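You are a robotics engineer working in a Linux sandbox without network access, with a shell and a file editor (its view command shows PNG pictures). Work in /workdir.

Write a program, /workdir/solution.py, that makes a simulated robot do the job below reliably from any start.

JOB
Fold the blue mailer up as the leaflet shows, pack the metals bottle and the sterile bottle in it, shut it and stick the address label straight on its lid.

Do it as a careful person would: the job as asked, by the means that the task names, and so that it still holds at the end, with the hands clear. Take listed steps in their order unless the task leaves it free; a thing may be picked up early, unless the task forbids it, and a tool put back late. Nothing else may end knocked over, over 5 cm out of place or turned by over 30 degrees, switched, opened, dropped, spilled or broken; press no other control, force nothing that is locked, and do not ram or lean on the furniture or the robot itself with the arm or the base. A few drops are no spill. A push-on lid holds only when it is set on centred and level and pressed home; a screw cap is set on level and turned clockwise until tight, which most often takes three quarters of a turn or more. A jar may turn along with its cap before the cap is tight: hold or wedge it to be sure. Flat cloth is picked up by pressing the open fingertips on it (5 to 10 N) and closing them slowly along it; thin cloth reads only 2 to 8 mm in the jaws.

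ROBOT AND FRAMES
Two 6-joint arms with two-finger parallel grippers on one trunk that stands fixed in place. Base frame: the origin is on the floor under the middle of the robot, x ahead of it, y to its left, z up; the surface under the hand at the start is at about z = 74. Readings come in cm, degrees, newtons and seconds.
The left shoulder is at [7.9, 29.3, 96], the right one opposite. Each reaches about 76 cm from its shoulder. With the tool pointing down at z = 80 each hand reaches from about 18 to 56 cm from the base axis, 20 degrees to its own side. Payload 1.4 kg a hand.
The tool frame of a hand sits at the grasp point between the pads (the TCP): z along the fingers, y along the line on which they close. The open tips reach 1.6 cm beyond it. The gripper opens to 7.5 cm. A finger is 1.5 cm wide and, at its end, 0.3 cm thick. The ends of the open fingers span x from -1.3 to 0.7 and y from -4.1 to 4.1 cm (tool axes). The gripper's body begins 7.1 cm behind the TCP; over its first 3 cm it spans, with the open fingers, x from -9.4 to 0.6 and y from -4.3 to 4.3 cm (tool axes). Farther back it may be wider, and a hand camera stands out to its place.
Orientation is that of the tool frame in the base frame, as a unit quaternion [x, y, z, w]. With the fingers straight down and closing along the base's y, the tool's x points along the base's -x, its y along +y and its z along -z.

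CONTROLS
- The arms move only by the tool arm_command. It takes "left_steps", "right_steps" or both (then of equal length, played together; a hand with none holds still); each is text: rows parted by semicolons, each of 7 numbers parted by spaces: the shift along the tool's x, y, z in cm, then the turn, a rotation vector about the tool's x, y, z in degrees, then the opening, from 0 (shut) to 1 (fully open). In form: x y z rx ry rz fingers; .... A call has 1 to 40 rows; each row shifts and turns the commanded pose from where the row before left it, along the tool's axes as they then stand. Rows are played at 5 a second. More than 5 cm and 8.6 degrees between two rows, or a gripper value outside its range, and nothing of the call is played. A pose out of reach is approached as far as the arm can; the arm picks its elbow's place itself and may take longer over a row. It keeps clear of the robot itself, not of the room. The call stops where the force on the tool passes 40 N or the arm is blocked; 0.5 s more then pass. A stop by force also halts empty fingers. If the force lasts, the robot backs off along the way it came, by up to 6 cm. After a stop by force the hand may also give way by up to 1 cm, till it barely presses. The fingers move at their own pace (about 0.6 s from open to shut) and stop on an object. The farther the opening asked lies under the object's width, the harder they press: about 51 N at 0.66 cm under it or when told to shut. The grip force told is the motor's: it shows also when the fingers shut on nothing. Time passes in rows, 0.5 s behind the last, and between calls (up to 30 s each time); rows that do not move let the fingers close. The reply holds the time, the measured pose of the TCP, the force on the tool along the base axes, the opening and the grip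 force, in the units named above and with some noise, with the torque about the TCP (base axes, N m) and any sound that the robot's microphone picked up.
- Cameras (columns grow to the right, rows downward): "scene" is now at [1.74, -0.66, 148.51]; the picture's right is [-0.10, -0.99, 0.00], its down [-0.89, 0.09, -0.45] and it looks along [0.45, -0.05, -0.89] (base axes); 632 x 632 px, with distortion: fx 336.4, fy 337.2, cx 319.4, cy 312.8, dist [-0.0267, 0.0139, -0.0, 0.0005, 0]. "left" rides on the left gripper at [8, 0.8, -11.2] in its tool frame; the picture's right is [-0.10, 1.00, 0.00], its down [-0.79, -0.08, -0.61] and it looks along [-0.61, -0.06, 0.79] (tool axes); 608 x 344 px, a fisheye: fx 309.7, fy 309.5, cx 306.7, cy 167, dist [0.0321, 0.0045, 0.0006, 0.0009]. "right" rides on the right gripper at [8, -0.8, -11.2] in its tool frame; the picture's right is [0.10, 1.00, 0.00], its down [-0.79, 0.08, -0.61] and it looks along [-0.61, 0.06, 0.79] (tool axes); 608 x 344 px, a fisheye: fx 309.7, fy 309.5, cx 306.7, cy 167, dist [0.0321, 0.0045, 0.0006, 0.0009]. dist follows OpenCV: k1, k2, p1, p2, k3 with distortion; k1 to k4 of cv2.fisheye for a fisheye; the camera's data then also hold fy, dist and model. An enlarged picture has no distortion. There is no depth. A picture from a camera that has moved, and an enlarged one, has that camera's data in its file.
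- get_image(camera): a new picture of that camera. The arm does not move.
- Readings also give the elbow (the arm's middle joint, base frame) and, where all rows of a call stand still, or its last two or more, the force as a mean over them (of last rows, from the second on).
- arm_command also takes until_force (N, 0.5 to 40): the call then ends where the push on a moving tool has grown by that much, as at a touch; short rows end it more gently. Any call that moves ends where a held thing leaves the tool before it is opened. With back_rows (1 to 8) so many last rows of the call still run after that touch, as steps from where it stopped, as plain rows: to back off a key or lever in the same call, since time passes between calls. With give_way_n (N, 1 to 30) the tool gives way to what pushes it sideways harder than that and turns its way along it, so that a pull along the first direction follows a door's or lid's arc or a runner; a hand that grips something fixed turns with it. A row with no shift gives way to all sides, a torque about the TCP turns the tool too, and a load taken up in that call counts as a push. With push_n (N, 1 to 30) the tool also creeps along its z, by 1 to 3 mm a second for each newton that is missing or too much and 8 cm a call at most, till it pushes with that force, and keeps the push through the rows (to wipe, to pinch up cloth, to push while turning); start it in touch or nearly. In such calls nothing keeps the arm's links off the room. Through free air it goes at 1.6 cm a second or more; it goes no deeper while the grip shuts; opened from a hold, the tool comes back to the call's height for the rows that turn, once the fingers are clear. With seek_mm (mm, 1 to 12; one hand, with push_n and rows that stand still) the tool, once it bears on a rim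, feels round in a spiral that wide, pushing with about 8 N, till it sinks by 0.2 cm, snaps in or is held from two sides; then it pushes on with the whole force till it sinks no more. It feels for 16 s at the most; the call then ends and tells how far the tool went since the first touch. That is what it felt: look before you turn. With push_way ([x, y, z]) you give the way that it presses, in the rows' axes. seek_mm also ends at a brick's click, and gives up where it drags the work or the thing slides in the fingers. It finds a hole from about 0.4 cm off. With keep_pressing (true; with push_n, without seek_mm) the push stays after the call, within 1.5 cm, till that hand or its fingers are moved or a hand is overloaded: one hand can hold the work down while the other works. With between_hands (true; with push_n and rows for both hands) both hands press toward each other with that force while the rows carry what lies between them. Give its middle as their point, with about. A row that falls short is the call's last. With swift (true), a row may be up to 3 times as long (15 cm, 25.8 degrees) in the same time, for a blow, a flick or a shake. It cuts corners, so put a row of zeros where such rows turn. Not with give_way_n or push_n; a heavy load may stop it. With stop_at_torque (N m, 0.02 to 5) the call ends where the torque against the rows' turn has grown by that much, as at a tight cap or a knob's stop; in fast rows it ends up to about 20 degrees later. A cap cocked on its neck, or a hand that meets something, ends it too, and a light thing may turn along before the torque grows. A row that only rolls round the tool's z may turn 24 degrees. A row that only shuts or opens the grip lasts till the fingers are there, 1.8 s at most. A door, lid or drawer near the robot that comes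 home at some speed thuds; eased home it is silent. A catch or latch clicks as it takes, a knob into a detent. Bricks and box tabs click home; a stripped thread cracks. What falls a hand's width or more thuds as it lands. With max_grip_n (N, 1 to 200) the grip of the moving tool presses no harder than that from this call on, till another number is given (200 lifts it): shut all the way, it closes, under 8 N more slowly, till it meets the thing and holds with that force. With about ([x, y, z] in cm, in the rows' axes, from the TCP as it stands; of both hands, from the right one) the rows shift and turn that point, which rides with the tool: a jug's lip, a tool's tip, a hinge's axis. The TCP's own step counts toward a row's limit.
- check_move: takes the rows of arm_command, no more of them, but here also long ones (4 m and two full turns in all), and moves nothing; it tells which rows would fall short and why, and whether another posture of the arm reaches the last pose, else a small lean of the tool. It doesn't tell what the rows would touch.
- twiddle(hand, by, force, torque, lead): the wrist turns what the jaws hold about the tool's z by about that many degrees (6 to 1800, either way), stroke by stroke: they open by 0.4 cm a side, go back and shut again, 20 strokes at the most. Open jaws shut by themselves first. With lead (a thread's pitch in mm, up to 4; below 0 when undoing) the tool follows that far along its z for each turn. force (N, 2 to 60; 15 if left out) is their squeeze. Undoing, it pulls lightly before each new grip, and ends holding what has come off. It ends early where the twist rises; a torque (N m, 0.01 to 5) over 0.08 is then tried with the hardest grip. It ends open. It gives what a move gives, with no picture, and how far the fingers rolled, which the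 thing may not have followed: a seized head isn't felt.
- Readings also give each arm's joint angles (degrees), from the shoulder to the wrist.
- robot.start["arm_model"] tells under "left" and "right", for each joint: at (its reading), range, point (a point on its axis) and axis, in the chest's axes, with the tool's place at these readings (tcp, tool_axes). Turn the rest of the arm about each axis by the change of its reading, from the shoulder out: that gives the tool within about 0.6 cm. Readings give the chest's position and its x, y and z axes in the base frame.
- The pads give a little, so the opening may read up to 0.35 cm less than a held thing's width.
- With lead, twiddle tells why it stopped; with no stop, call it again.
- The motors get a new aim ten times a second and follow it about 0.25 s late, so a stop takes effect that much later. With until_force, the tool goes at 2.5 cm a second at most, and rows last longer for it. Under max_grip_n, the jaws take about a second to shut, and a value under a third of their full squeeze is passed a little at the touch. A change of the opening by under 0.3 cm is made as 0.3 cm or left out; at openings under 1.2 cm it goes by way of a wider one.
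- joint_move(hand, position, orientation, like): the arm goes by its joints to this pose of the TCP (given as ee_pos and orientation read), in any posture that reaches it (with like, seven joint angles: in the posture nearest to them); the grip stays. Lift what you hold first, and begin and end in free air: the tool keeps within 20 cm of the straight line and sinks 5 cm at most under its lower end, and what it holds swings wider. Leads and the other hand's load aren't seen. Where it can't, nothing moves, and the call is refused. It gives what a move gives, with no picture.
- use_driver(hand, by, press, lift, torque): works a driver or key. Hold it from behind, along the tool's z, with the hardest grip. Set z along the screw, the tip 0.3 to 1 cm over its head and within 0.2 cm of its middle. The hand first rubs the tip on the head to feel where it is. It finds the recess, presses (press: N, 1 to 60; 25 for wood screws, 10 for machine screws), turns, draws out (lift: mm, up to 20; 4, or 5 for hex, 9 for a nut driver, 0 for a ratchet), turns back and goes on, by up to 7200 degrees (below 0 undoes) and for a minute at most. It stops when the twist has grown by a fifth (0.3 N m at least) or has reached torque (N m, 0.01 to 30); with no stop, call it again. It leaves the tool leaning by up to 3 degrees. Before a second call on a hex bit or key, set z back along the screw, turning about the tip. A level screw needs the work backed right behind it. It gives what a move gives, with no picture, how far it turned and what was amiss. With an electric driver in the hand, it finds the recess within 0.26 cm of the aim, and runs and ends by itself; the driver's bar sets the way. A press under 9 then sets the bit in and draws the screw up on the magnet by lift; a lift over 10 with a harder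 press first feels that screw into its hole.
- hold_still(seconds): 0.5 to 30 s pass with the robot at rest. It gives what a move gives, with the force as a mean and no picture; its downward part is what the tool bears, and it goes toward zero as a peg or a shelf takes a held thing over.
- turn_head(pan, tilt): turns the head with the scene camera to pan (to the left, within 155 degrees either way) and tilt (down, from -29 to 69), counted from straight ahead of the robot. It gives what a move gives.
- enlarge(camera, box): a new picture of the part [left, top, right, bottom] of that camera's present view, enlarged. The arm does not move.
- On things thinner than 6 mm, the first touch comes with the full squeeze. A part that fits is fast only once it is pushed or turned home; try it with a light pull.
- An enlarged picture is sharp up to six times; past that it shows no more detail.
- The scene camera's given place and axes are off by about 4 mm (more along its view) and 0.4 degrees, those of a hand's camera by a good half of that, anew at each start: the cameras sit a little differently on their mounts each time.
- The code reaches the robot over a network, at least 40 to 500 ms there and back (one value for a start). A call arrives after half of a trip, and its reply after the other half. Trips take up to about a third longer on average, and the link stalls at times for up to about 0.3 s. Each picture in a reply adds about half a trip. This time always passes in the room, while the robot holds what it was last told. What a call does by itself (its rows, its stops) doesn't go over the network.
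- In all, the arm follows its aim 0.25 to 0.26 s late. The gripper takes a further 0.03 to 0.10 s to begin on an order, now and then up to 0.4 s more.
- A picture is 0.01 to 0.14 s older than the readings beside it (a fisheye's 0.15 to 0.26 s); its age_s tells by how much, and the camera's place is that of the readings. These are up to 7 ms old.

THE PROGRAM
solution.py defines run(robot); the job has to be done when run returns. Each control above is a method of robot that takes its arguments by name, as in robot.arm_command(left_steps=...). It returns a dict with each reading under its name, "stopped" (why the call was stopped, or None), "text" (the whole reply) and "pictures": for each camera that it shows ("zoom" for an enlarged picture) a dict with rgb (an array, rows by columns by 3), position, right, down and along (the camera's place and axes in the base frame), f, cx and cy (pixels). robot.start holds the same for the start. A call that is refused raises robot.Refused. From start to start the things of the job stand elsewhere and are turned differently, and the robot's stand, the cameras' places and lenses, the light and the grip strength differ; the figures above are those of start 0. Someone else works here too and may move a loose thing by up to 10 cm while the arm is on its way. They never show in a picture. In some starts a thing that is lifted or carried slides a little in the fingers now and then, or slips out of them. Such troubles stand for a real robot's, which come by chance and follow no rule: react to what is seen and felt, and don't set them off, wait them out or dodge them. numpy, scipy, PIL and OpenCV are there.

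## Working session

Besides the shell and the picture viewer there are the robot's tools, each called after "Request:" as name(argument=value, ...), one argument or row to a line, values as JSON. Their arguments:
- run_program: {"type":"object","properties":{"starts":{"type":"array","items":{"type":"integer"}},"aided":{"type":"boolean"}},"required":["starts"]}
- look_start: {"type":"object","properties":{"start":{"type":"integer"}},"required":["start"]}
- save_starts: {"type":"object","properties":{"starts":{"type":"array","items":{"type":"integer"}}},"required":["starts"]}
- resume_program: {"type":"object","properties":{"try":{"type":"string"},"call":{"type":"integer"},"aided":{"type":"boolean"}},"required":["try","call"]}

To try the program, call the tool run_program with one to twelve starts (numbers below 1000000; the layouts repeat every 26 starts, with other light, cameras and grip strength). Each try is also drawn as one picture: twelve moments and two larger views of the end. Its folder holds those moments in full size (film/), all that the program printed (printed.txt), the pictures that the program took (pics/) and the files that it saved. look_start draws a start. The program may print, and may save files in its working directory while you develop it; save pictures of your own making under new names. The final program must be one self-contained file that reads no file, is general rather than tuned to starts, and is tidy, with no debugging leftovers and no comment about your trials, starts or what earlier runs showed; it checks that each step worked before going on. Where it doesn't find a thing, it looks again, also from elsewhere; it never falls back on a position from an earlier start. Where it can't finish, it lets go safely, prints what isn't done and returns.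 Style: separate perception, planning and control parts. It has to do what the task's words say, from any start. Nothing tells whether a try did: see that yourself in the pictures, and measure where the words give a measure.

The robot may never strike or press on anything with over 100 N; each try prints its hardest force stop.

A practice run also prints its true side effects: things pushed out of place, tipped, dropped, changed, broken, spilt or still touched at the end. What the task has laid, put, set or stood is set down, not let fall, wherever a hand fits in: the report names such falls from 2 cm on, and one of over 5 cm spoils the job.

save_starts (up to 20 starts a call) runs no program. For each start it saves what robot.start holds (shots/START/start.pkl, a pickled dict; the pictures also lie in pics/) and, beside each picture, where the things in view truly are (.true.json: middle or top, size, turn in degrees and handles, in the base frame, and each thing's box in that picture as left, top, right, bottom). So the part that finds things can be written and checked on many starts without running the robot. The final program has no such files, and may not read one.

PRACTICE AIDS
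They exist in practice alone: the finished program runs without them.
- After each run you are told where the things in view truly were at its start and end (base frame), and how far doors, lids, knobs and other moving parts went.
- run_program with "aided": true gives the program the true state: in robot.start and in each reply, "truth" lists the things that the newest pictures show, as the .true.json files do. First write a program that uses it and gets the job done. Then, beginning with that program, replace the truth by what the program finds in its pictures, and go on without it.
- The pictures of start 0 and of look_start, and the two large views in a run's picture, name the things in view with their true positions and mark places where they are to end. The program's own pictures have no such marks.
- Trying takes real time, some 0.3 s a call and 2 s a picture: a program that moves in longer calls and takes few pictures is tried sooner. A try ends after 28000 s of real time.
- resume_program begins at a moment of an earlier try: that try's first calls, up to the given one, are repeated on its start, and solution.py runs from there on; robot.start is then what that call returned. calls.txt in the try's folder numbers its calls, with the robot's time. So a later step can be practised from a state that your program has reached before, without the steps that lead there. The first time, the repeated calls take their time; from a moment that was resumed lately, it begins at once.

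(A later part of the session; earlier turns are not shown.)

View /workdir/v/s.png

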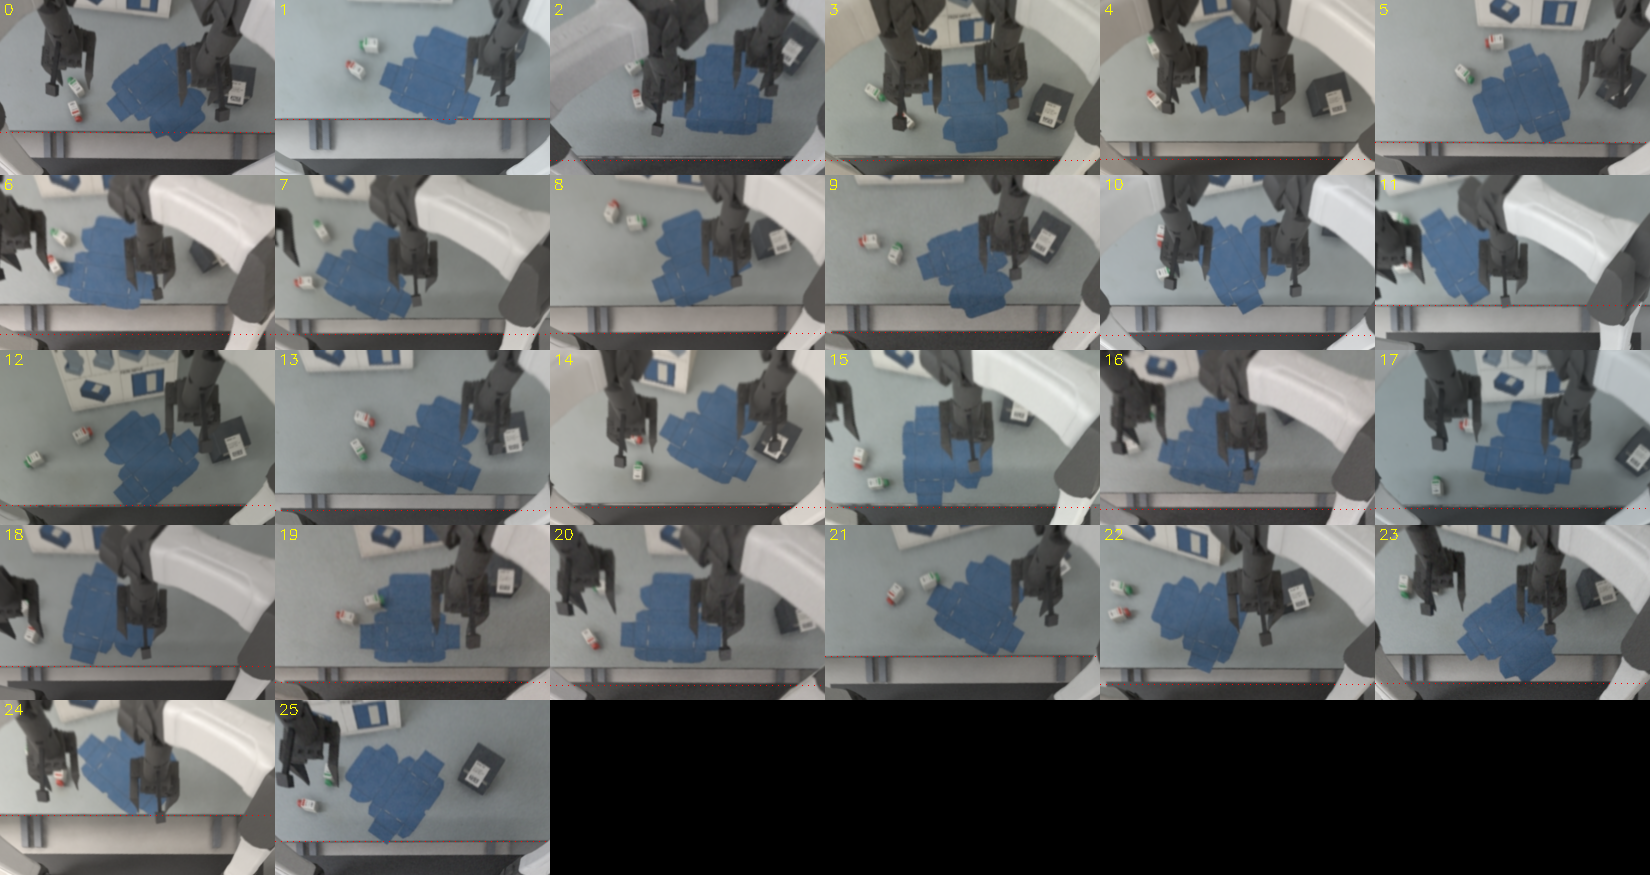

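```bash
cd /workdir; ls; ls p exp; wc -l p/*.py dev.py; cat b.sh; cat p/00*.py p/10_geometry.py
```

```text
D.pkl
__pycache__
b.sh
cal.txt
calres.pkl
chk.py
dev.py
exp
geo.py
lay.py
mont.py
near.py
off.py
p
pics
rect.py
runs
self.pkl
sheet.py
shots
solution.py
src
start0
t1.py
t10.py
t11.py
t12.py
t13.py
t14.py
t15.py
t16.py
t17.py
t18.py
t19.py
t2.py
t20.py
t3.py
t4.py
t5.py
t6.py
t7.py
t8.py
t9.py
v
exp:
e1.py
e10.py
e11.py
e12.py
e13.py
e2.py
e3.py
e4.py
e5.py
e6.py
e7.py
e8.py
e9.py
f1.py
f2.py
f3.py
f4.py
f5.py
g0.py
g1.py
g2.py
g3.py
g4.py
g5.py
g6.py
g7.py
g8.py
h1.py
i1.py
i2.py
i3.py
j1.py
k1.py
k2.py
l0.py
l1.py
l2.py
l3.py

p:
10_geometry.py
20_perception.py
30_planning.py
40_control.py
50_job.py
  350 p/10_geometry.py
  329 p/20_perception.py
  465 p/30_planning.py
  235 p/40_control.py
  235 p/50_job.py
   95 dev.py
 1709 total
#!/bin/bash
cat p/[0-9]*.py dev.py "$@" > solution.py; python3 -m py_compile solution.py; date
"""Folds a roll-end mailer, packs two bottles in it, shuts it and labels it.

The file has five parts: geometry and models, perception, planning, control, and the job itself.
Lengths are in cm, angles in degrees and forces in N. Places on the mailer are (u, v, w): u runs along the
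base to its right end, v from the front wall to the lid, and w upward.
"""
import functools
import itertools

import cv2
import numpy as np
from scipy.ndimage import map_coordinates
from scipy.optimize import least_squares
from scipy.spatial.distance import cdist
from scipy.spatial.transform import Rotation

# ======================================================================================================
# Geometry and models
# ======================================================================================================

X, Y, Z = np.eye(3)
TABLE = 74.0
HANDS = ('left', 'right')
SIDE = {'left': -1, 'right': 1}
OTHER = {'left': 'right', 'right': 'left'}
TIP = 1.6
JAW = 7.5


class Trouble(Exception):
    """A step did not work."""


def unit(v):
    v = np.asarray(v, float)
    return v / np.linalg.norm(v)


def sin(degrees):
    return np.sin(np.radians(degrees))


def cos(degrees):
    return np.cos(np.radians(degrees))


def wrap(degrees, period=360.0):
    return (degrees + period / 2) % period - period / 2


def rot(axis, degrees):
    x, y, z = unit(axis)
    k = np.array([[0, -z, y], [z, 0, -x], [-y, x, 0]])
    return np.eye(3) + sin(degrees) * k + (1 - cos(degrees)) * k @ k


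def turn_of(rotvec):
    return Rotation.from_rotvec(np.radians(rotvec)).as_matrix()


def rotvec_of(matrix):
    return np.degrees(Rotation.from_matrix(matrix).as_rotvec())


def angle_about(axis, a, b):
    """The signed angle that turns a to b, seen along the axis."""
    return np.degrees(np.arctan2(axis @ np.cross(a, b), a @ b - (a @ axis) * (b @ axis)))


def attitude(hand, inward=0.0, forward=0.0, roll=0.0):
    """Tool axes in (u, v, w), mirrored for the two hands.

    With all angles zero the fingers point down, the jaws close along u and the camera faces the robot. Roll
    turns the camera to the hand's outer side; then the fingers swing toward the middle and toward the lid.
    """
    side = SIDE[hand]
    down = np.column_stack([-Y, -X, -Z])
    return rot(X, forward) @ rot(Y, side * inward) @ rot(Z, side * roll) @ down


def _mirrored(half):
    return half + [(-u, v) for u, v in half[::-1]]


def _panel_table():
    """Name -> (parent, a point of the crease, the flat direction away from the crease, outline)."""
    notch = [(-1.1, -10.3), (-.75, -9.5), (0, -9.2), (.75, -9.5), (1.1, -10.3)]
    tuck = [(8.35, 20.64), (8.35, 22.9), (8.15, 23.8), (7.7, 24.5), (7.0, 24.95), (6.1, 25.1)]
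    table = {
        'base': (None, (0, 0), (0, 0), _mirrored([(9.58, -5.3), (9.58, 5.3)])),
        'front': ('base', (0, -5.3), (0, -1), notch + _mirrored([(9.4, -10.3), (9.4, -5.3)])),
        'back': ('base', (0, 5.3), (0, 1), _mirrored([(9.4, 5.3), (9.4, 10.3)])),
        'lid': ('back', (0, 10.3), (0, 1), _mirrored([(8.78, 10.3), (8.78, 20.64)])),
        'tuck': ('lid', (0, 20.64), (0, 1), _mirrored(tuck)),
    }
    ear = [(9.35, 5.45), (13.9, 5.45), (14.3, 5.9), (14.3, 8.6), (11.8, 10.05), (9.35, 10.15)]
    wing = [(8.76, 10.4), (10, 10.85), (11.5, 12.4), (12.95, 14.9), (12.95, 18.7), (8.76, 20.2)]
    for hand, s in SIDE.items():
        parts = {
            'front ear': ('front', 9.35, [(u, -v) for u, v in ear]),
            'back ear': ('back', 9.35, ear),
            'outer': ('base', 9.58, [(9.58, -5.4), (14.58, -5.4), (14.58, 5.4), (9.58, 5.4)]),
            'top': (hand + ' outer', 14.58, [(14.58, -5.1), (15.06, -5.1), (15.06, 5.1), (14.58, 5.1)]),
            'inner': (hand + ' top', 15.06, [(15.06, -5.1), (19.97, -4.8), (19.97, 4.8), (15.06, 5.1)]),
            'wing': ('lid', 8.76, wing),
        }
        for name, (parent, crease, outline) in parts.items():
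            table[hand + ' ' + name] = (parent, (s * crease, 0), (s, 0), [(s * u, v) for u, v in outline])
    return table


def _scatter(outline, step=1.0):
    """Points all over a flat outline."""
    corners = np.array(outline, np.float32)
    inside = [point for point in itertools.product(*map(np.arange, corners.min(0) + step / 2, corners.max(0), (step, step)))
              if cv2.pointPolygonTest(corners, tuple(map(float, point)), False) > 0]
    rim = [np.linspace(a, b, int(np.linalg.norm(b - a) / step) + 2) for a, b in zip(corners, np.roll(corners, -1, 0))]
    return np.vstack(rim + inside)


def _flat_picture():
    picture = np.full((800, 900), -1, np.int16)
    for number, panel in enumerate(PANELS.values()):
        cv2.fillPoly(picture, [np.round((np.array(panel[3]) + (22, 12)) * 20).astype(np.int32)], number)
    return picture


def panel_at(flat_points):
    """The number of the panel at each point (u, v) of the flat blank; -1 where there is no card."""
    column, row = np.clip(np.round((flat_points + (22, 12)) * 20), 0, (899, 799)).astype(int).T
    return FLAT_PICTURE[row, column]


def lineage(name):
    """A panel and those by which it hangs on the base."""
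    return [] if name is None else [name] + lineage(PANELS[name][0])


PANELS = _panel_table()
FLAT_PICTURE = _flat_picture()
SCATTER = {name: _scatter(panel[3]) for name, panel in PANELS.items()}
CARD = 0.16


class Mailer:
    """The place and heading of the mailer's base, and the angle of each crease (0 is flat)."""

    def __init__(self, x, y, yaw, angles=None):
        self.origin = np.array([x, y, TABLE])
        self.yaw = yaw
        self.axes = rot(Z, yaw)
        self.angles = dict.fromkeys(PANELS, 0.0) | (angles or {})
        self._frames = {}

    def folded(self, angles):
        return Mailer(*self.origin[:2], self.yaw, self.angles | angles)

    def moved(self, x, y, yaw):
        return Mailer(x, y, yaw, self.angles)

    def world(self, place):
        return self.origin + np.asarray(place, float) @ self.axes.T

    def local(self, point):
        return (np.asarray(point, float) - self.origin) @ self.axes

    def aim(self, place, axes, gap=None, push=(0, 0, 0)):
        return Aim(self.world(place), self.axes @ axes, gap, self.axes @ np.asarray(push, float))

    def frame(self, name):
        """Rotation and shift that take flat (u, v, 0) points of a panel's middle plane to folded (u, v, w)."""
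        parent, crease, away, _ = PANELS[name]
        if parent is None:
            return np.eye(3), Z * CARD / 2
        if name not in self._frames:
            turn, shift = self.frame(parent)
            fold = rot((away[1], -away[0], 0), self.angles[name])
            pivot = np.array([*crease, 0.0])
            self._frames[name] = turn @ fold, shift + turn @ (pivot - fold @ pivot)
        return self._frames[name]

    def on(self, name, u, v, inside=0.0):
        """Where the flat point (u, v) of a panel is, as (u, v, w); inside shifts it along the inner normal."""
        turn, shift = self.frame(name)
        return turn @ np.array([u, v, inside]) + shift

    def normal(self, name):
        return self.frame(name)[0][:, 2]

    def placed(self, name, flat_points):
        """Where flat points of a panel are in the base frame."""
        turn, shift = self.frame(name)
        return self.world(np.asarray(flat_points) @ turn[:, :2].T + shift)

    def outline(self, name):
        return self.placed(name, PANELS[name][3])

    def first_hit(self, eye, points):
        """At which part of its length each ray from the eye to a point first meets card."""
        eye, rays = self.local(eye), (points - eye) @ self.axes
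        first = np.full(len(points), np.inf)
        for number, name in enumerate(PANELS):
            turn, shift = self.frame(name)
            start, ways = (eye - shift) @ turn, rays @ turn
            parts = -start[2] / (ways[:, 2] + 1e-12)
            hit = (panel_at(start[:2] + parts[:, None] * ways[:, :2]) == number) & (parts > 0)
            first = np.where(hit, np.minimum(first, parts), first)
        return first

    def cloud(self):
        return np.vstack([self.placed(name, points) for name, points in SCATTER.items()])


class Chain:
    """Kinematics of one arm, from the arm model that the robot gives."""

    USED = [0, 1, 3, 4, 5, 6]

    def __init__(self, start, hand):
        model = start['arm_model'][hand]
        chest, origin = np.array(start['chest axes']).T, np.array(start['chest position'])
        self.q0 = np.array(model['at'])[self.USED]
        self.limits = np.array(model['range'])[self.USED]
        self.points = np.array(model['point'])[self.USED] @ chest.T + origin
        self.axes = np.array([unit(chest @ axis) for axis in np.array(model['axis'])[self.USED]])
        self.p0 = chest @ np.array(model['tcp']) + origin
        self.r0 = Rotation.from_matrix(chest @ np.array(model['tool_axes']).T).as_matrix()
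        self.skew = np.array([np.cross(np.eye(3), axis) for axis in self.axes])
        self.skew2 = self.skew @ self.skew
        wrist = self.points[5] + self.axes[5] * ((self.points[4] - self.points[5]) @ self.axes[5])
        self.wrist = self.r0.T @ (wrist - self.p0)

    def links(self, q):
        """The TCP, the tool's axes, and a point and the axis of each joint."""
        a = np.radians(q - self.q0)[:, None, None]
        turns = np.eye(3) + np.sin(a) * self.skew + (1 - np.cos(a)) * self.skew2
        r, t, points, axes = np.eye(3), np.zeros(3), np.empty((6, 3)), np.empty((6, 3))
        for i in range(6):
            points[i], axes[i] = r @ self.points[i] + t, r @ self.axes[i]
            r = r @ turns[i]
            t = points[i] - r @ self.points[i]
        return r @ self.p0 + t, r @ self.r0, points, axes

    def pose(self, q):
        return self.links(q)[:2]

    def jacobian(self, q):
        p, r, points, axes = self.links(q)
        return p, r, np.vstack([np.cross(axes, p - points).T, axes.T])

    def closed_form(self, p, r):
        """Elbow-up joint angles for a pose, and how many degrees they keep from the nearest limit."""
        pts, ax = self.points, self.axes
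        wrist0 = self.p0 + self.r0 @ self.wrist
        wrist = p + r @ self.wrist
        d = np.zeros(6)
        d[0] = angle_about(ax[0], wrist0 - pts[0], wrist - pts[0])
        back = rot(ax[0], -d[0])
        wrist, r = pts[0] + back @ (wrist - pts[0]), back @ r
        link0, link = wrist0 - pts[3], unit(r[:, 2] - ax[1] * (r[:, 2] @ ax[1]))
        pitch = angle_about(ax[1], link0, link)
        reach = wrist - link * np.linalg.norm(link0) - pts[1]
        upper, fore = pts[2] - pts[1], pts[3] - pts[2]
        a, b = np.linalg.norm(upper), np.linalg.norm(fore)
        bend = (reach @ reach - a * a - b * b) / (2 * a * b)
        bend0 = angle_about(ax[1], upper, fore)
        elbow = np.copysign(np.degrees(np.arccos(np.clip(bend, -1, 1))), bend0) - bend0
        d[1] = angle_about(ax[1], upper + rot(ax[1], elbow) @ fore, reach)
        d[2] = elbow * np.sign(ax[2] @ ax[1])
        d[3] = wrap(pitch - d[1] - elbow) * np.sign(ax[3] @ ax[1])
        r = rot(ax[1], -pitch) @ r
        d[4] = angle_about(ax[4], self.r0[:, 2], r[:, 2])
        d[5] = angle_about(ax[5], self.r0[:, 0], rot(ax[4], -d[4]) @ r[:, 0])
        middle = self.limits.mean(1)
        q = middle + wrap(self.q0 + d - middle)
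        spare = np.minimum(q - self.limits[:, 0], self.limits[:, 1] - q).min()
        return q, min(spare, (0.95 - bend) * 100)

    def load(self, q):
        """Roughly the torque (N m) that the arm's weight puts on each joint."""
        p, r, points, axes = self.links(q)
        masses = [(1, 1.4, points[1:3].mean(0)), (2, 1.0, points[2:4].mean(0)), (3, .45, points[4]),
                  (4, .4, points[5]), (5, .7, p + r @ np.array([-4, 0, -9.0]))]
        torque = np.zeros(6)
        for joint, mass, centre in masses:
            arms = (centre - points[:joint + 1]) / 100
            torque[:joint + 1] += 9.81 * mass * (arms[:, 0] * axes[:joint + 1, 1] - arms[:, 1] * axes[:joint + 1, 0])
        return torque

    def solve(self, p, r, q):
        """Joint angles near q for a pose, and the distance that is left."""
        weight = np.array([1, 1, 1, 15, 15, 15.0])
        for _ in range(30):
            at, axes, jac = self.jacobian(q)
            error = np.r_[p - at, np.radians(rotvec_of(r @ axes.T))] * weight
            if np.abs(error).max() < 2e-3:
                break
            jac = jac * weight[:, None]
            step = np.degrees(np.linalg.solve(jac.T @ jac + 0.05 * np.eye(6), jac.T @ error))
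            q = np.clip(q + step * min(1, 25 / np.abs(step).max()), *self.limits.T)
        return q, np.linalg.norm(error)


class Errors:
    """How an arm's true joint angles and camera mount differ from what is read.

    The 27 values are, for each joint, an offset, a give under load and half the backlash; then a shift and a
    turn of the camera on its mount; and last a shift of the whole arm.
    """

    USUAL = np.r_[np.zeros(6), 0, .13, .2, .5, .8, 0, -.15, -.08, -.03, -.05, -.03, -.08, np.zeros(9)]
    USUAL_LOAD = np.array([0, 11, 5.4, .5, 0, 0])
    SPREAD = np.r_[.7, .8, 1.2, 3, 2, 2.5, 1e-3, .015, .025, .15, .15, 1e-3, [.03] * 6, [.2] * 3, [.25] * 3, 1.5, 1.5, .8]

    def __init__(self, values=USUAL):
        self.values = np.array(values, float)
        self.offset, self.give, self.backlash, mount = self.values[:24].reshape(4, 6)
        self.shift, self.turn, self.base = mount[:3], turn_of(mount[3:]), self.values[24:]

    def slack(self, load, sense):
        return self.offset + self.give * (load - self.USUAL_LOAD) + self.backlash * sense


class Aim:
    """A place for the point midway between the fingertips, with the tool's axes and the jaws' gap.

    The tool is to exert the force push and, about that point, the torque twist (N cm).
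    """

    def __init__(self, tip, axes, gap=None, push=(0, 0, 0), twist=(0, 0, 0)):
        self.tip, self.axes, self.gap = np.asarray(tip, float), axes, gap
        self.push, self.twist = np.asarray(push, float), np.asarray(twist, float)

    @property
    def tcp(self):
        return self.tip - TIP * self.axes[:, 2]

    def but(self, shift=(0, 0, 0), gap=None, push=(0, 0, 0)):
        """This aim, shifted, and with no force unless one is given."""
        return Aim(self.tip + shift, self.axes, self.gap if gap is None else gap, push)

    def with_gap(self, gap):
        return Aim(self.tip, self.axes, gap, self.push, self.twist)

    def toward(self, other, part):
        def mix(name):
            return getattr(self, name) * (1 - part) + getattr(other, name) * part

        axes = self.axes @ turn_of(part * rotvec_of(self.axes.T @ other.axes))
        return Aim(mix('tip'), axes, mix('gap'), mix('push'), mix('twist'))cat: 'p/00*.py': No such file or directory
```

```bash
cd /workdir; cat p/20_perception.py
```

```text
# ======================================================================================================
# Perception
# ======================================================================================================

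class View:
    """A picture and the camera that took it."""

    BLUE = 0.21

    def __init__(self, picture, mount_error=np.zeros(6)):
        self.rgb = picture['rgb']
        self.focal = np.array([picture['f'], picture.get('fy', picture['f'])])
        self.centre = np.array([picture['cx'], picture['cy']])
        self.model, self.dist = picture.get('model'), picture.get('dist')
        axes = np.column_stack([picture['right'], picture['down'], picture['along']])
        self.given = np.array(picture['position'], float), Rotation.from_matrix(axes).as_matrix()
        self.pose = self.corrected(mount_error)
        self.smooth = cv2.GaussianBlur(self.rgb.astype(np.float32), (0, 0), 1.0)
        red, _, blue = self.smooth.transpose(2, 0, 1)
        self.blueness = (blue - red) / (blue + red + 12)
        self.brightness = self.smooth.mean(2)

    def corrected(self, error):
        """The camera's pose after a shift and a turn along its own axes."""
        position, axes = self.given
        return position + axes @ error[:3], axes @ turn_of(error[3:])

    def project(self, points, pose=None):
        position, axes = pose or self.pose
        local = (np.asarray(points, float) - position) @ axes
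        across, depth, k = local[..., :2], local[..., 2:], self.dist
        if self.model == 'fisheye':
            radius = np.linalg.norm(across, axis=-1, keepdims=True) + 1e-9
            angle = np.arctan2(radius, depth)
            flat = across / radius * angle * np.polyval([*k[3::-1], 1], angle ** 2)
        else:
            flat = across / np.maximum(depth, 1e-3)
            if self.model:
                square = np.minimum((flat ** 2).sum(-1, keepdims=True), 4)
                tangential = np.array([k[3], k[2]])
                flat = (flat * (np.polyval([k[4], k[1], k[0], 1], square) + 2 * (flat @ tangential)[..., None])
                        + tangential * square)
        return flat * self.focal + self.centre

    @staticmethod
    def sample(image, pixels, outside=np.nan):
        return map_coordinates(image, [pixels[..., 1], pixels[..., 0]], order=1, cval=outside)

    def from_above(self, corner, size, step, height=TABLE):
        """The picture on a level plane, indexed by x and y, and the point that each of its pixels shows."""
        x, y = np.meshgrid(*(corner[i] + np.arange(0, size[i], step) for i in (0, 1)), indexing='ij')
        points = np.dstack([x, y, np.full_like(x, height)])
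        return cv2.remap(self.smooth, self.project(points).astype(np.float32), None, cv2.INTER_LINEAR), points


class Rim:
    """The points on the mailer's outlines that a camera sees, and the way out of the card at each."""

    STEP = 0.5

    def __init__(self, view, mailer, pose=None, names=PANELS):
        self.view, self.pose = view, pose or view.pose
        parts = [(name, *self._outline(name)) for name in names]
        self.names = np.concatenate([[name] * len(flat) for name, flat, _, _ in parts])
        self.flat, along, self.cut = (np.concatenate([part[i] for part in parts]) for i in (1, 2, 3))
        points = self.points(mailer)
        pixels = view.project(points, self.pose)
        tangent = view.project(self.points(mailer, self.flat + 0.05 * along), self.pose) - pixels
        self.length = np.linalg.norm(tangent, axis=1) + 1e-9
        normal = tangent[:, ::-1] * (1, -1) / self.length[:, None]
        beyond = self.points(mailer, self.flat + 0.3 * along[:, ::-1] * (1, -1))
        self.normal = normal * np.sign(((view.project(beyond, self.pose) - pixels) * normal).sum(1))[:, None]
        self.length /= np.median(self.length)
        self.pixels = pixels
        inside = np.all((pixels > 3) & (pixels < np.array(view.rgb.shape[1::-1]) - 4), axis=1)
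        nearer = mailer.first_hit(self.pose[0], points) < 1 - 0.25 / np.linalg.norm(points - self.pose[0], axis=1)
        self.on_silhouette = np.isinf(mailer.first_hit(self.pose[0], beyond))
        self.keep(inside & ~nearer & (self.length > 0.25))

    @staticmethod
    @functools.cache
    def _outline(name):
        """Points round a flat panel, anticlockwise, with the outline's direction and whether it is a cut edge."""
        corners = np.array(PANELS[name][3], float)
        corners = corners[::int(np.sign(cv2.contourArea(corners.astype(np.float32), oriented=True)))]
        points, along = [], []
        for a, b in zip(corners, np.roll(corners, -1, 0)):
            count = int(np.linalg.norm(b - a) / Rim.STEP)
            points += [a + (b - a) * (i + 0.5) / count for i in range(count)]
            along += [unit(b - a)] * count
        points, along = np.array(points).reshape(-1, 2), np.array(along).reshape(-1, 2)
        neighbour = panel_at(points + 0.12 * along[:, ::-1] * (1, -1))
        joined = [i for i, other in enumerate(PANELS) if name == PANELS[other][0] or other == PANELS[name][0]]
        return points, along, ~np.isin(neighbour, joined)

    def keep(self, chosen):
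        for field in ('names', 'flat', 'cut', 'length', 'normal', 'pixels', 'on_silhouette'):
            setattr(self, field, getattr(self, field)[chosen])

    def points(self, mailer, flat=None):
        """The points in the base frame, each on that face of the card which is turned to the camera."""
        flat = self.flat if flat is None else flat
        points = np.empty((len(flat), 3))
        for name in set(self.names):
            own = self.names == name
            normal = mailer.axes @ mailer.normal(name)
            points[own] = mailer.placed(name, flat[own])
            points[own] += normal * CARD / 2 * np.sign(normal @ (self.pose[0] - points[own][0]))
        return points

    def match_silhouette(self, reach):
        """Keeps the points of the silhouette near which the blue ends in the picture, and notes where."""
        self.keep(self.on_silhouette)
        offsets = np.arange(-reach - 3, reach + 3.01, 0.5)
        lines = self.pixels[:, None] + self.normal[:, None] * offsets[:, None]
        blue, bright = (View.sample(image, lines) for image in (self.view.blueness, self.view.brightness))
        fall = np.nan_to_num(blue[:, 4:-8] - blue[:, 8:-4])
        rows, best = np.arange(len(lines)), np.clip(fall.argmax(1), 1, fall.shape[1] - 2)
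        before, peak, after = (fall[rows, best + i] for i in (-1, 0, 1))
        fraction = np.clip((before - after) / np.minimum(2 * (before - 2 * peak + after), -1e-6), -1, 1)
        self.pixels = self.pixels + self.normal * (offsets[best + 6] + fraction / 2)[:, None]
        found = ((peak > 0.08) & (blue[rows, best] > View.BLUE) & (blue[rows, best + 12] < View.BLUE)
                 & (bright[rows, best + 12] > bright[rows, best]))
        self.keep(found)
        return found.mean() if len(found) else 0.0

    def misfit(self, points, pose):
        """How many pixels each point lies outside its match."""
        return ((self.view.project(points, pose) - self.pixels) * self.normal).sum(1)


def robust(misfits, scale=1.0):
    """Residuals whose squares grow only slowly for outliers."""
    return np.sign(misfits) * np.sqrt(np.log1p((misfits / scale) ** 2))


class MailerFinder:
    """Fits the mailer's place and its crease angles to one picture of the head camera."""

    def __init__(self, view):
        self.view = view
        self.shrink = 1.0
        self.blue = self.mask = None
        logs = np.log(view.smooth + 8)
        self.gradient = [np.dstack([cv2.Sobel(logs, -1, *order, scale=1 / 8) for order in ((1, 0), (0, 1))])]

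    def _prepare(self, mailer, cell, anywhere=False):
        """Makes a small picture of the blue patches at the mailer, with pixels of about that many cm."""
        distance = np.linalg.norm(mailer.origin - self.view.pose[0])
        self.shrink = min(1.0, distance / self.view.focal[0] / cell)
        blue = cv2.morphologyEx((self.view.blueness > View.BLUE).astype(np.uint8), cv2.MORPH_OPEN, np.ones((3, 3)))
        outlines, _ = cv2.findContours(cv2.morphologyEx(blue, cv2.MORPH_CLOSE, np.ones((5, 5))), cv2.RETR_EXTERNAL,
                                       cv2.CHAIN_APPROX_SIMPLE)
        drawn = cv2.convexHull(self.view.project(mailer.cloud()).astype(np.int32))
        patches = [line for line in outlines if cv2.contourArea(line) > 15 * (self.view.focal[0] / distance) ** 2
                   and (anywhere or cv2.intersectConvexConvex(drawn, cv2.convexHull(line))[0] > cv2.contourArea(line) / 4)]
        blue = cv2.drawContours(0 * blue, patches, -1, 1, -1)
        self.blue = cv2.resize(blue.astype(np.float32), None, fx=self.shrink, fy=self.shrink, interpolation=cv2.INTER_AREA)

    def silhouette(self, mailer):
        picture = np.zeros(self.blue.shape, np.uint8)
        for name in PANELS:
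            corners = (self.view.project(mailer.outline(name)) + 0.5) * self.shrink - 0.5
            cv2.fillPoly(picture, [np.round(corners * 16).astype(np.int32)], 1, shift=4)
        return picture.astype(np.float32)

    def overlap(self, mailer):
        drawn = self.silhouette(mailer)
        return np.minimum(drawn, self.blue).sum() / max(1.0, np.maximum(drawn, self.blue).sum())

    def _shifted_onto_blue(self, mailer, reach):
        pad = int(reach * self.shrink * self.view.focal[0] / np.linalg.norm(mailer.origin - self.view.pose[0])) + 1
        fits = cv2.matchTemplate(np.pad(self.blue, pad), self.silhouette(mailer), cv2.TM_CCORR)
        shift = (np.array(cv2.minMaxLoc(fits)[3]) - pad) / self.shrink
        pixels = self.view.project(mailer.origin + np.array([0 * X, X, Y]))
        move = np.linalg.solve((pixels[1:] - pixels[0]).T, shift)
        return mailer.moved(*(mailer.origin[:2] + move), mailer.yaw)

    def search(self, guess, reach, turn):
        """The place within that reach and turn of a guess where the mailer covers the blue best."""
        self._prepare(guess, 0.6, anywhere=True)
        turned = [guess.moved(*guess.origin[:2], guess.yaw + change) for change in np.arange(-turn, turn + 1, 6)]
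        found = [self._shifted_onto_blue(self._shifted_onto_blue(mailer, reach), 3) for mailer in turned]
        return max(found, key=self.overlap)

    def _edge_support(self, mailer, names):
        """How well the cut edges of some panels lie on edges of the picture, in cm of length."""
        rim = Rim(self.view, mailer, names=names)
        rim.keep(rim.cut)
        spots = rim.pixels[:, None] + rim.normal[:, None] * np.arange(-2, 2.1)[:, None]
        columns, rows = np.round(spots).astype(int).transpose(2, 0, 1)
        gradient = self.gradient[0][rows, columns].reshape(*rows.shape, 2, 3)
        across = np.linalg.norm(np.einsum('nkic,ni->nkc', gradient, rim.normal), axis=2)
        strength = across ** 3 / ((gradient ** 2).sum((2, 3)) + 1e-9)
        return ((np.clip(strength.max(1, initial=0) / 0.06, 0, 1) - 0.4) * np.minimum(rim.length, 1)).sum() * Rim.STEP

    def scan(self, mailer, name, angles):
        """The mailer with that one of the angles at a crease which explains the picture best."""
        carried = [other for other in PANELS if name in lineage(other)]
        area = (np.linalg.norm(mailer.origin - self.view.pose[0]) / self.view.focal[0] / self.shrink) ** 2

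        def worth(state):
            wrong = np.abs(self.silhouette(state) - self.blue).sum() * area
            return self._edge_support(state, carried) - wrong - abs(state.angles[name] - mailer.angles[name]) / 100

        return max((mailer.folded({name: angle}) for angle in angles), key=worth)

    def refine(self, mailer, spreads, reaches=(8, 4, 3)):
        """Moves the silhouette onto the picture's; spreads tells which creases may turn, and about how far."""
        names, first = list(spreads), mailer
        spread = np.array([5, 5, 20, *spreads.values()], float)

        def state(values):
            return Mailer(*(first.origin[:2] + values[:2]), first.yaw + values[2],
                          first.angles | {name: first.angles[name] + change for name, change in zip(names, values[3:])})

        values = np.zeros(len(spread))
        for reach in reaches:
            rim = Rim(self.view, state(values))
            rim.match_silhouette(reach)
            values = least_squares(lambda v: np.r_[robust(rim.misfit(rim.points(state(v)), None), reach / 3), v / spread],
                                   values, x_scale=spread, max_nfev=6).x
        return state(values)

    def fit(self, guess, ranges):
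        """The mailer as the picture shows it, and how well it fits; ranges gives the angles that creases may have."""
        def scanned(mailer, step):
            self._prepare(mailer, 0.2)
            for name, (low, high) in ranges.items():
                mailer = self.scan(mailer, name, np.r_[mailer.angles[name], np.arange(low, high + 1, step)])
            return mailer

        spreads = {name: 3.0 for name, angle in guess.angles.items() if angle} | dict.fromkeys(ranges, 8.0)
        self._prepare(guess, 0.2)
        mailer = self.refine(scanned(guess, 6), spreads)
        if self.overlap(mailer) < 0.95:
            moved = self.refine(scanned(self.search(guess, 14, 60), 6), spreads)
            mailer = max(mailer, moved, key=self.overlap)
        mailer = self.refine(scanned(mailer, 3), spreads)
        return mailer, self.overlap(mailer)


class Sighting:
    """A hand camera's picture of the flat blank, with the state of the arm that held the camera."""

    def __init__(self, view, arm):
        self.view, self.hand, self.chain = view, arm.hand, arm.chain
        self.q, self.sense, self.load = arm.q.copy(), arm.sense.copy(), arm.chain.load(arm.q)
        (tcp, axes), (position, camera) = arm.reading, view.given
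        self.mount = (position - tcp) @ axes, axes.T @ camera
        self.rim = None

    def camera(self, errors):
        tcp, axes = self.chain.pose(self.q + errors.slack(self.load, self.sense))
        return tcp + errors.base + axes @ (self.mount[0] + errors.shift), axes @ errors.turn @ self.mount[1]

    def match(self, blank, errors):
        """Finds the blank's outline in the picture; tells whether that worked."""
        position, axes = self.camera(errors)

        def pose(change):
            return position + change[:3], axes @ turn_of(change[3:])

        rim = Rim(self.view, blank, (position, axes))
        rim.keep(rim.on_silhouette)
        if len(rim.names) < 40:
            return False
        points = rim.points(blank)
        blue = cv2.GaussianBlur((self.view.blueness > View.BLUE).astype(np.float32), (0, 0), 4)

        def contrast(change):
            pixels = self.view.project(points, pose(change))
            return np.nansum(View.sample(blue, pixels - 6 * rim.normal) - View.sample(blue, pixels + 6 * rim.normal))

        change = max((np.array([0, 0, 0, *turn]) for turn in itertools.product(range(-9, 10), range(-9, 10), (-5, 0, 5))),
                     key=contrast)
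        for reach in (16, 10, 6, 3):
            rim = Rim(self.view, blank, pose(change))
            share = rim.match_silhouette(reach)
            points = rim.points(blank)
            change = least_squares(lambda c: np.r_[robust(rim.misfit(points, pose(c)), reach / 4), c / (1, 1, 1, 6, 6, 6)],
                                   change).x
        self.rim = rim
        return len(points) >= 40 and share > 0.45 and np.median(np.abs(rim.misfit(points, pose(change)))) < 0.7


def fit_arm(blank, sightings):
    """The arm's errors that fit its pictures of the flat blank best, and each picture's misfit in pixels."""
    points = [sighting.rim.points(blank) for sighting in sightings]

    def misfits(values):
        errors = Errors(values)
        return [sighting.rim.misfit(seen, sighting.camera(errors)) for sighting, seen in zip(sightings, points)]

    values = Errors.USUAL
    for scale in (20.0, 5.0, 1.5):
        values = least_squares(lambda v: np.r_[robust(np.concatenate(misfits(v)), scale) / 3, (v - Errors.USUAL) / Errors.SPREAD],
                               values, x_scale=Errors.SPREAD, max_nfev=10).x
    return Errors(values), [np.median(np.abs(misfit)) for misfit in misfits(values)]


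def fit_head(view, blank):
    """The head camera's error on its mount, as the known shape of the flat blank shows it."""
    spread = np.array([.35, .35, .6, .35, .35, .35, 2, 2, 3])
    rim = Rim(view, blank)
    rim.match_silhouette(5)
    places = blank.local(rim.points(blank))

    def misfit(values):
        mailer = blank.moved(*(np.r_[blank.origin[:2], blank.yaw] + values[6:]))
        return np.r_[robust(rim.misfit(mailer.world(places), view.corrected(values[:6])), 1.5) / 3, values / spread]

    return least_squares(misfit, np.zeros(9), x_scale=spread).x[:6]


def table_edge(view):
    """How far ahead the table's near edge is: there its even colour gives way to a dark line and the floor."""
    picture, points = view.from_above((12, -30), (45, 60), 0.25)
    colour = np.log(picture + 8)
    bare = ((picture[..., 2] - picture[..., 0]) / (picture[..., 2] + picture[..., 0] + 12) < View.BLUE / 2) & (picture.min(2) > 0)
    table = np.median(colour[-60:][bare[-60:]], axis=0)
    like_table = np.abs(colour - table).max(2) < 0.3
    rise = np.clip(colour[3:] - colour[:-3], 0, 0.5).mean(2) * like_table[3:] * bare[:-3]
    worth = rise.mean(1)
    farthest = np.flatnonzero(worth > 0.55 * worth.max()).max()
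    row = max(range(max(0, farthest - 3), farthest + 1), key=lambda i: worth[i])
    return points[row + 2, 0, 0]
```

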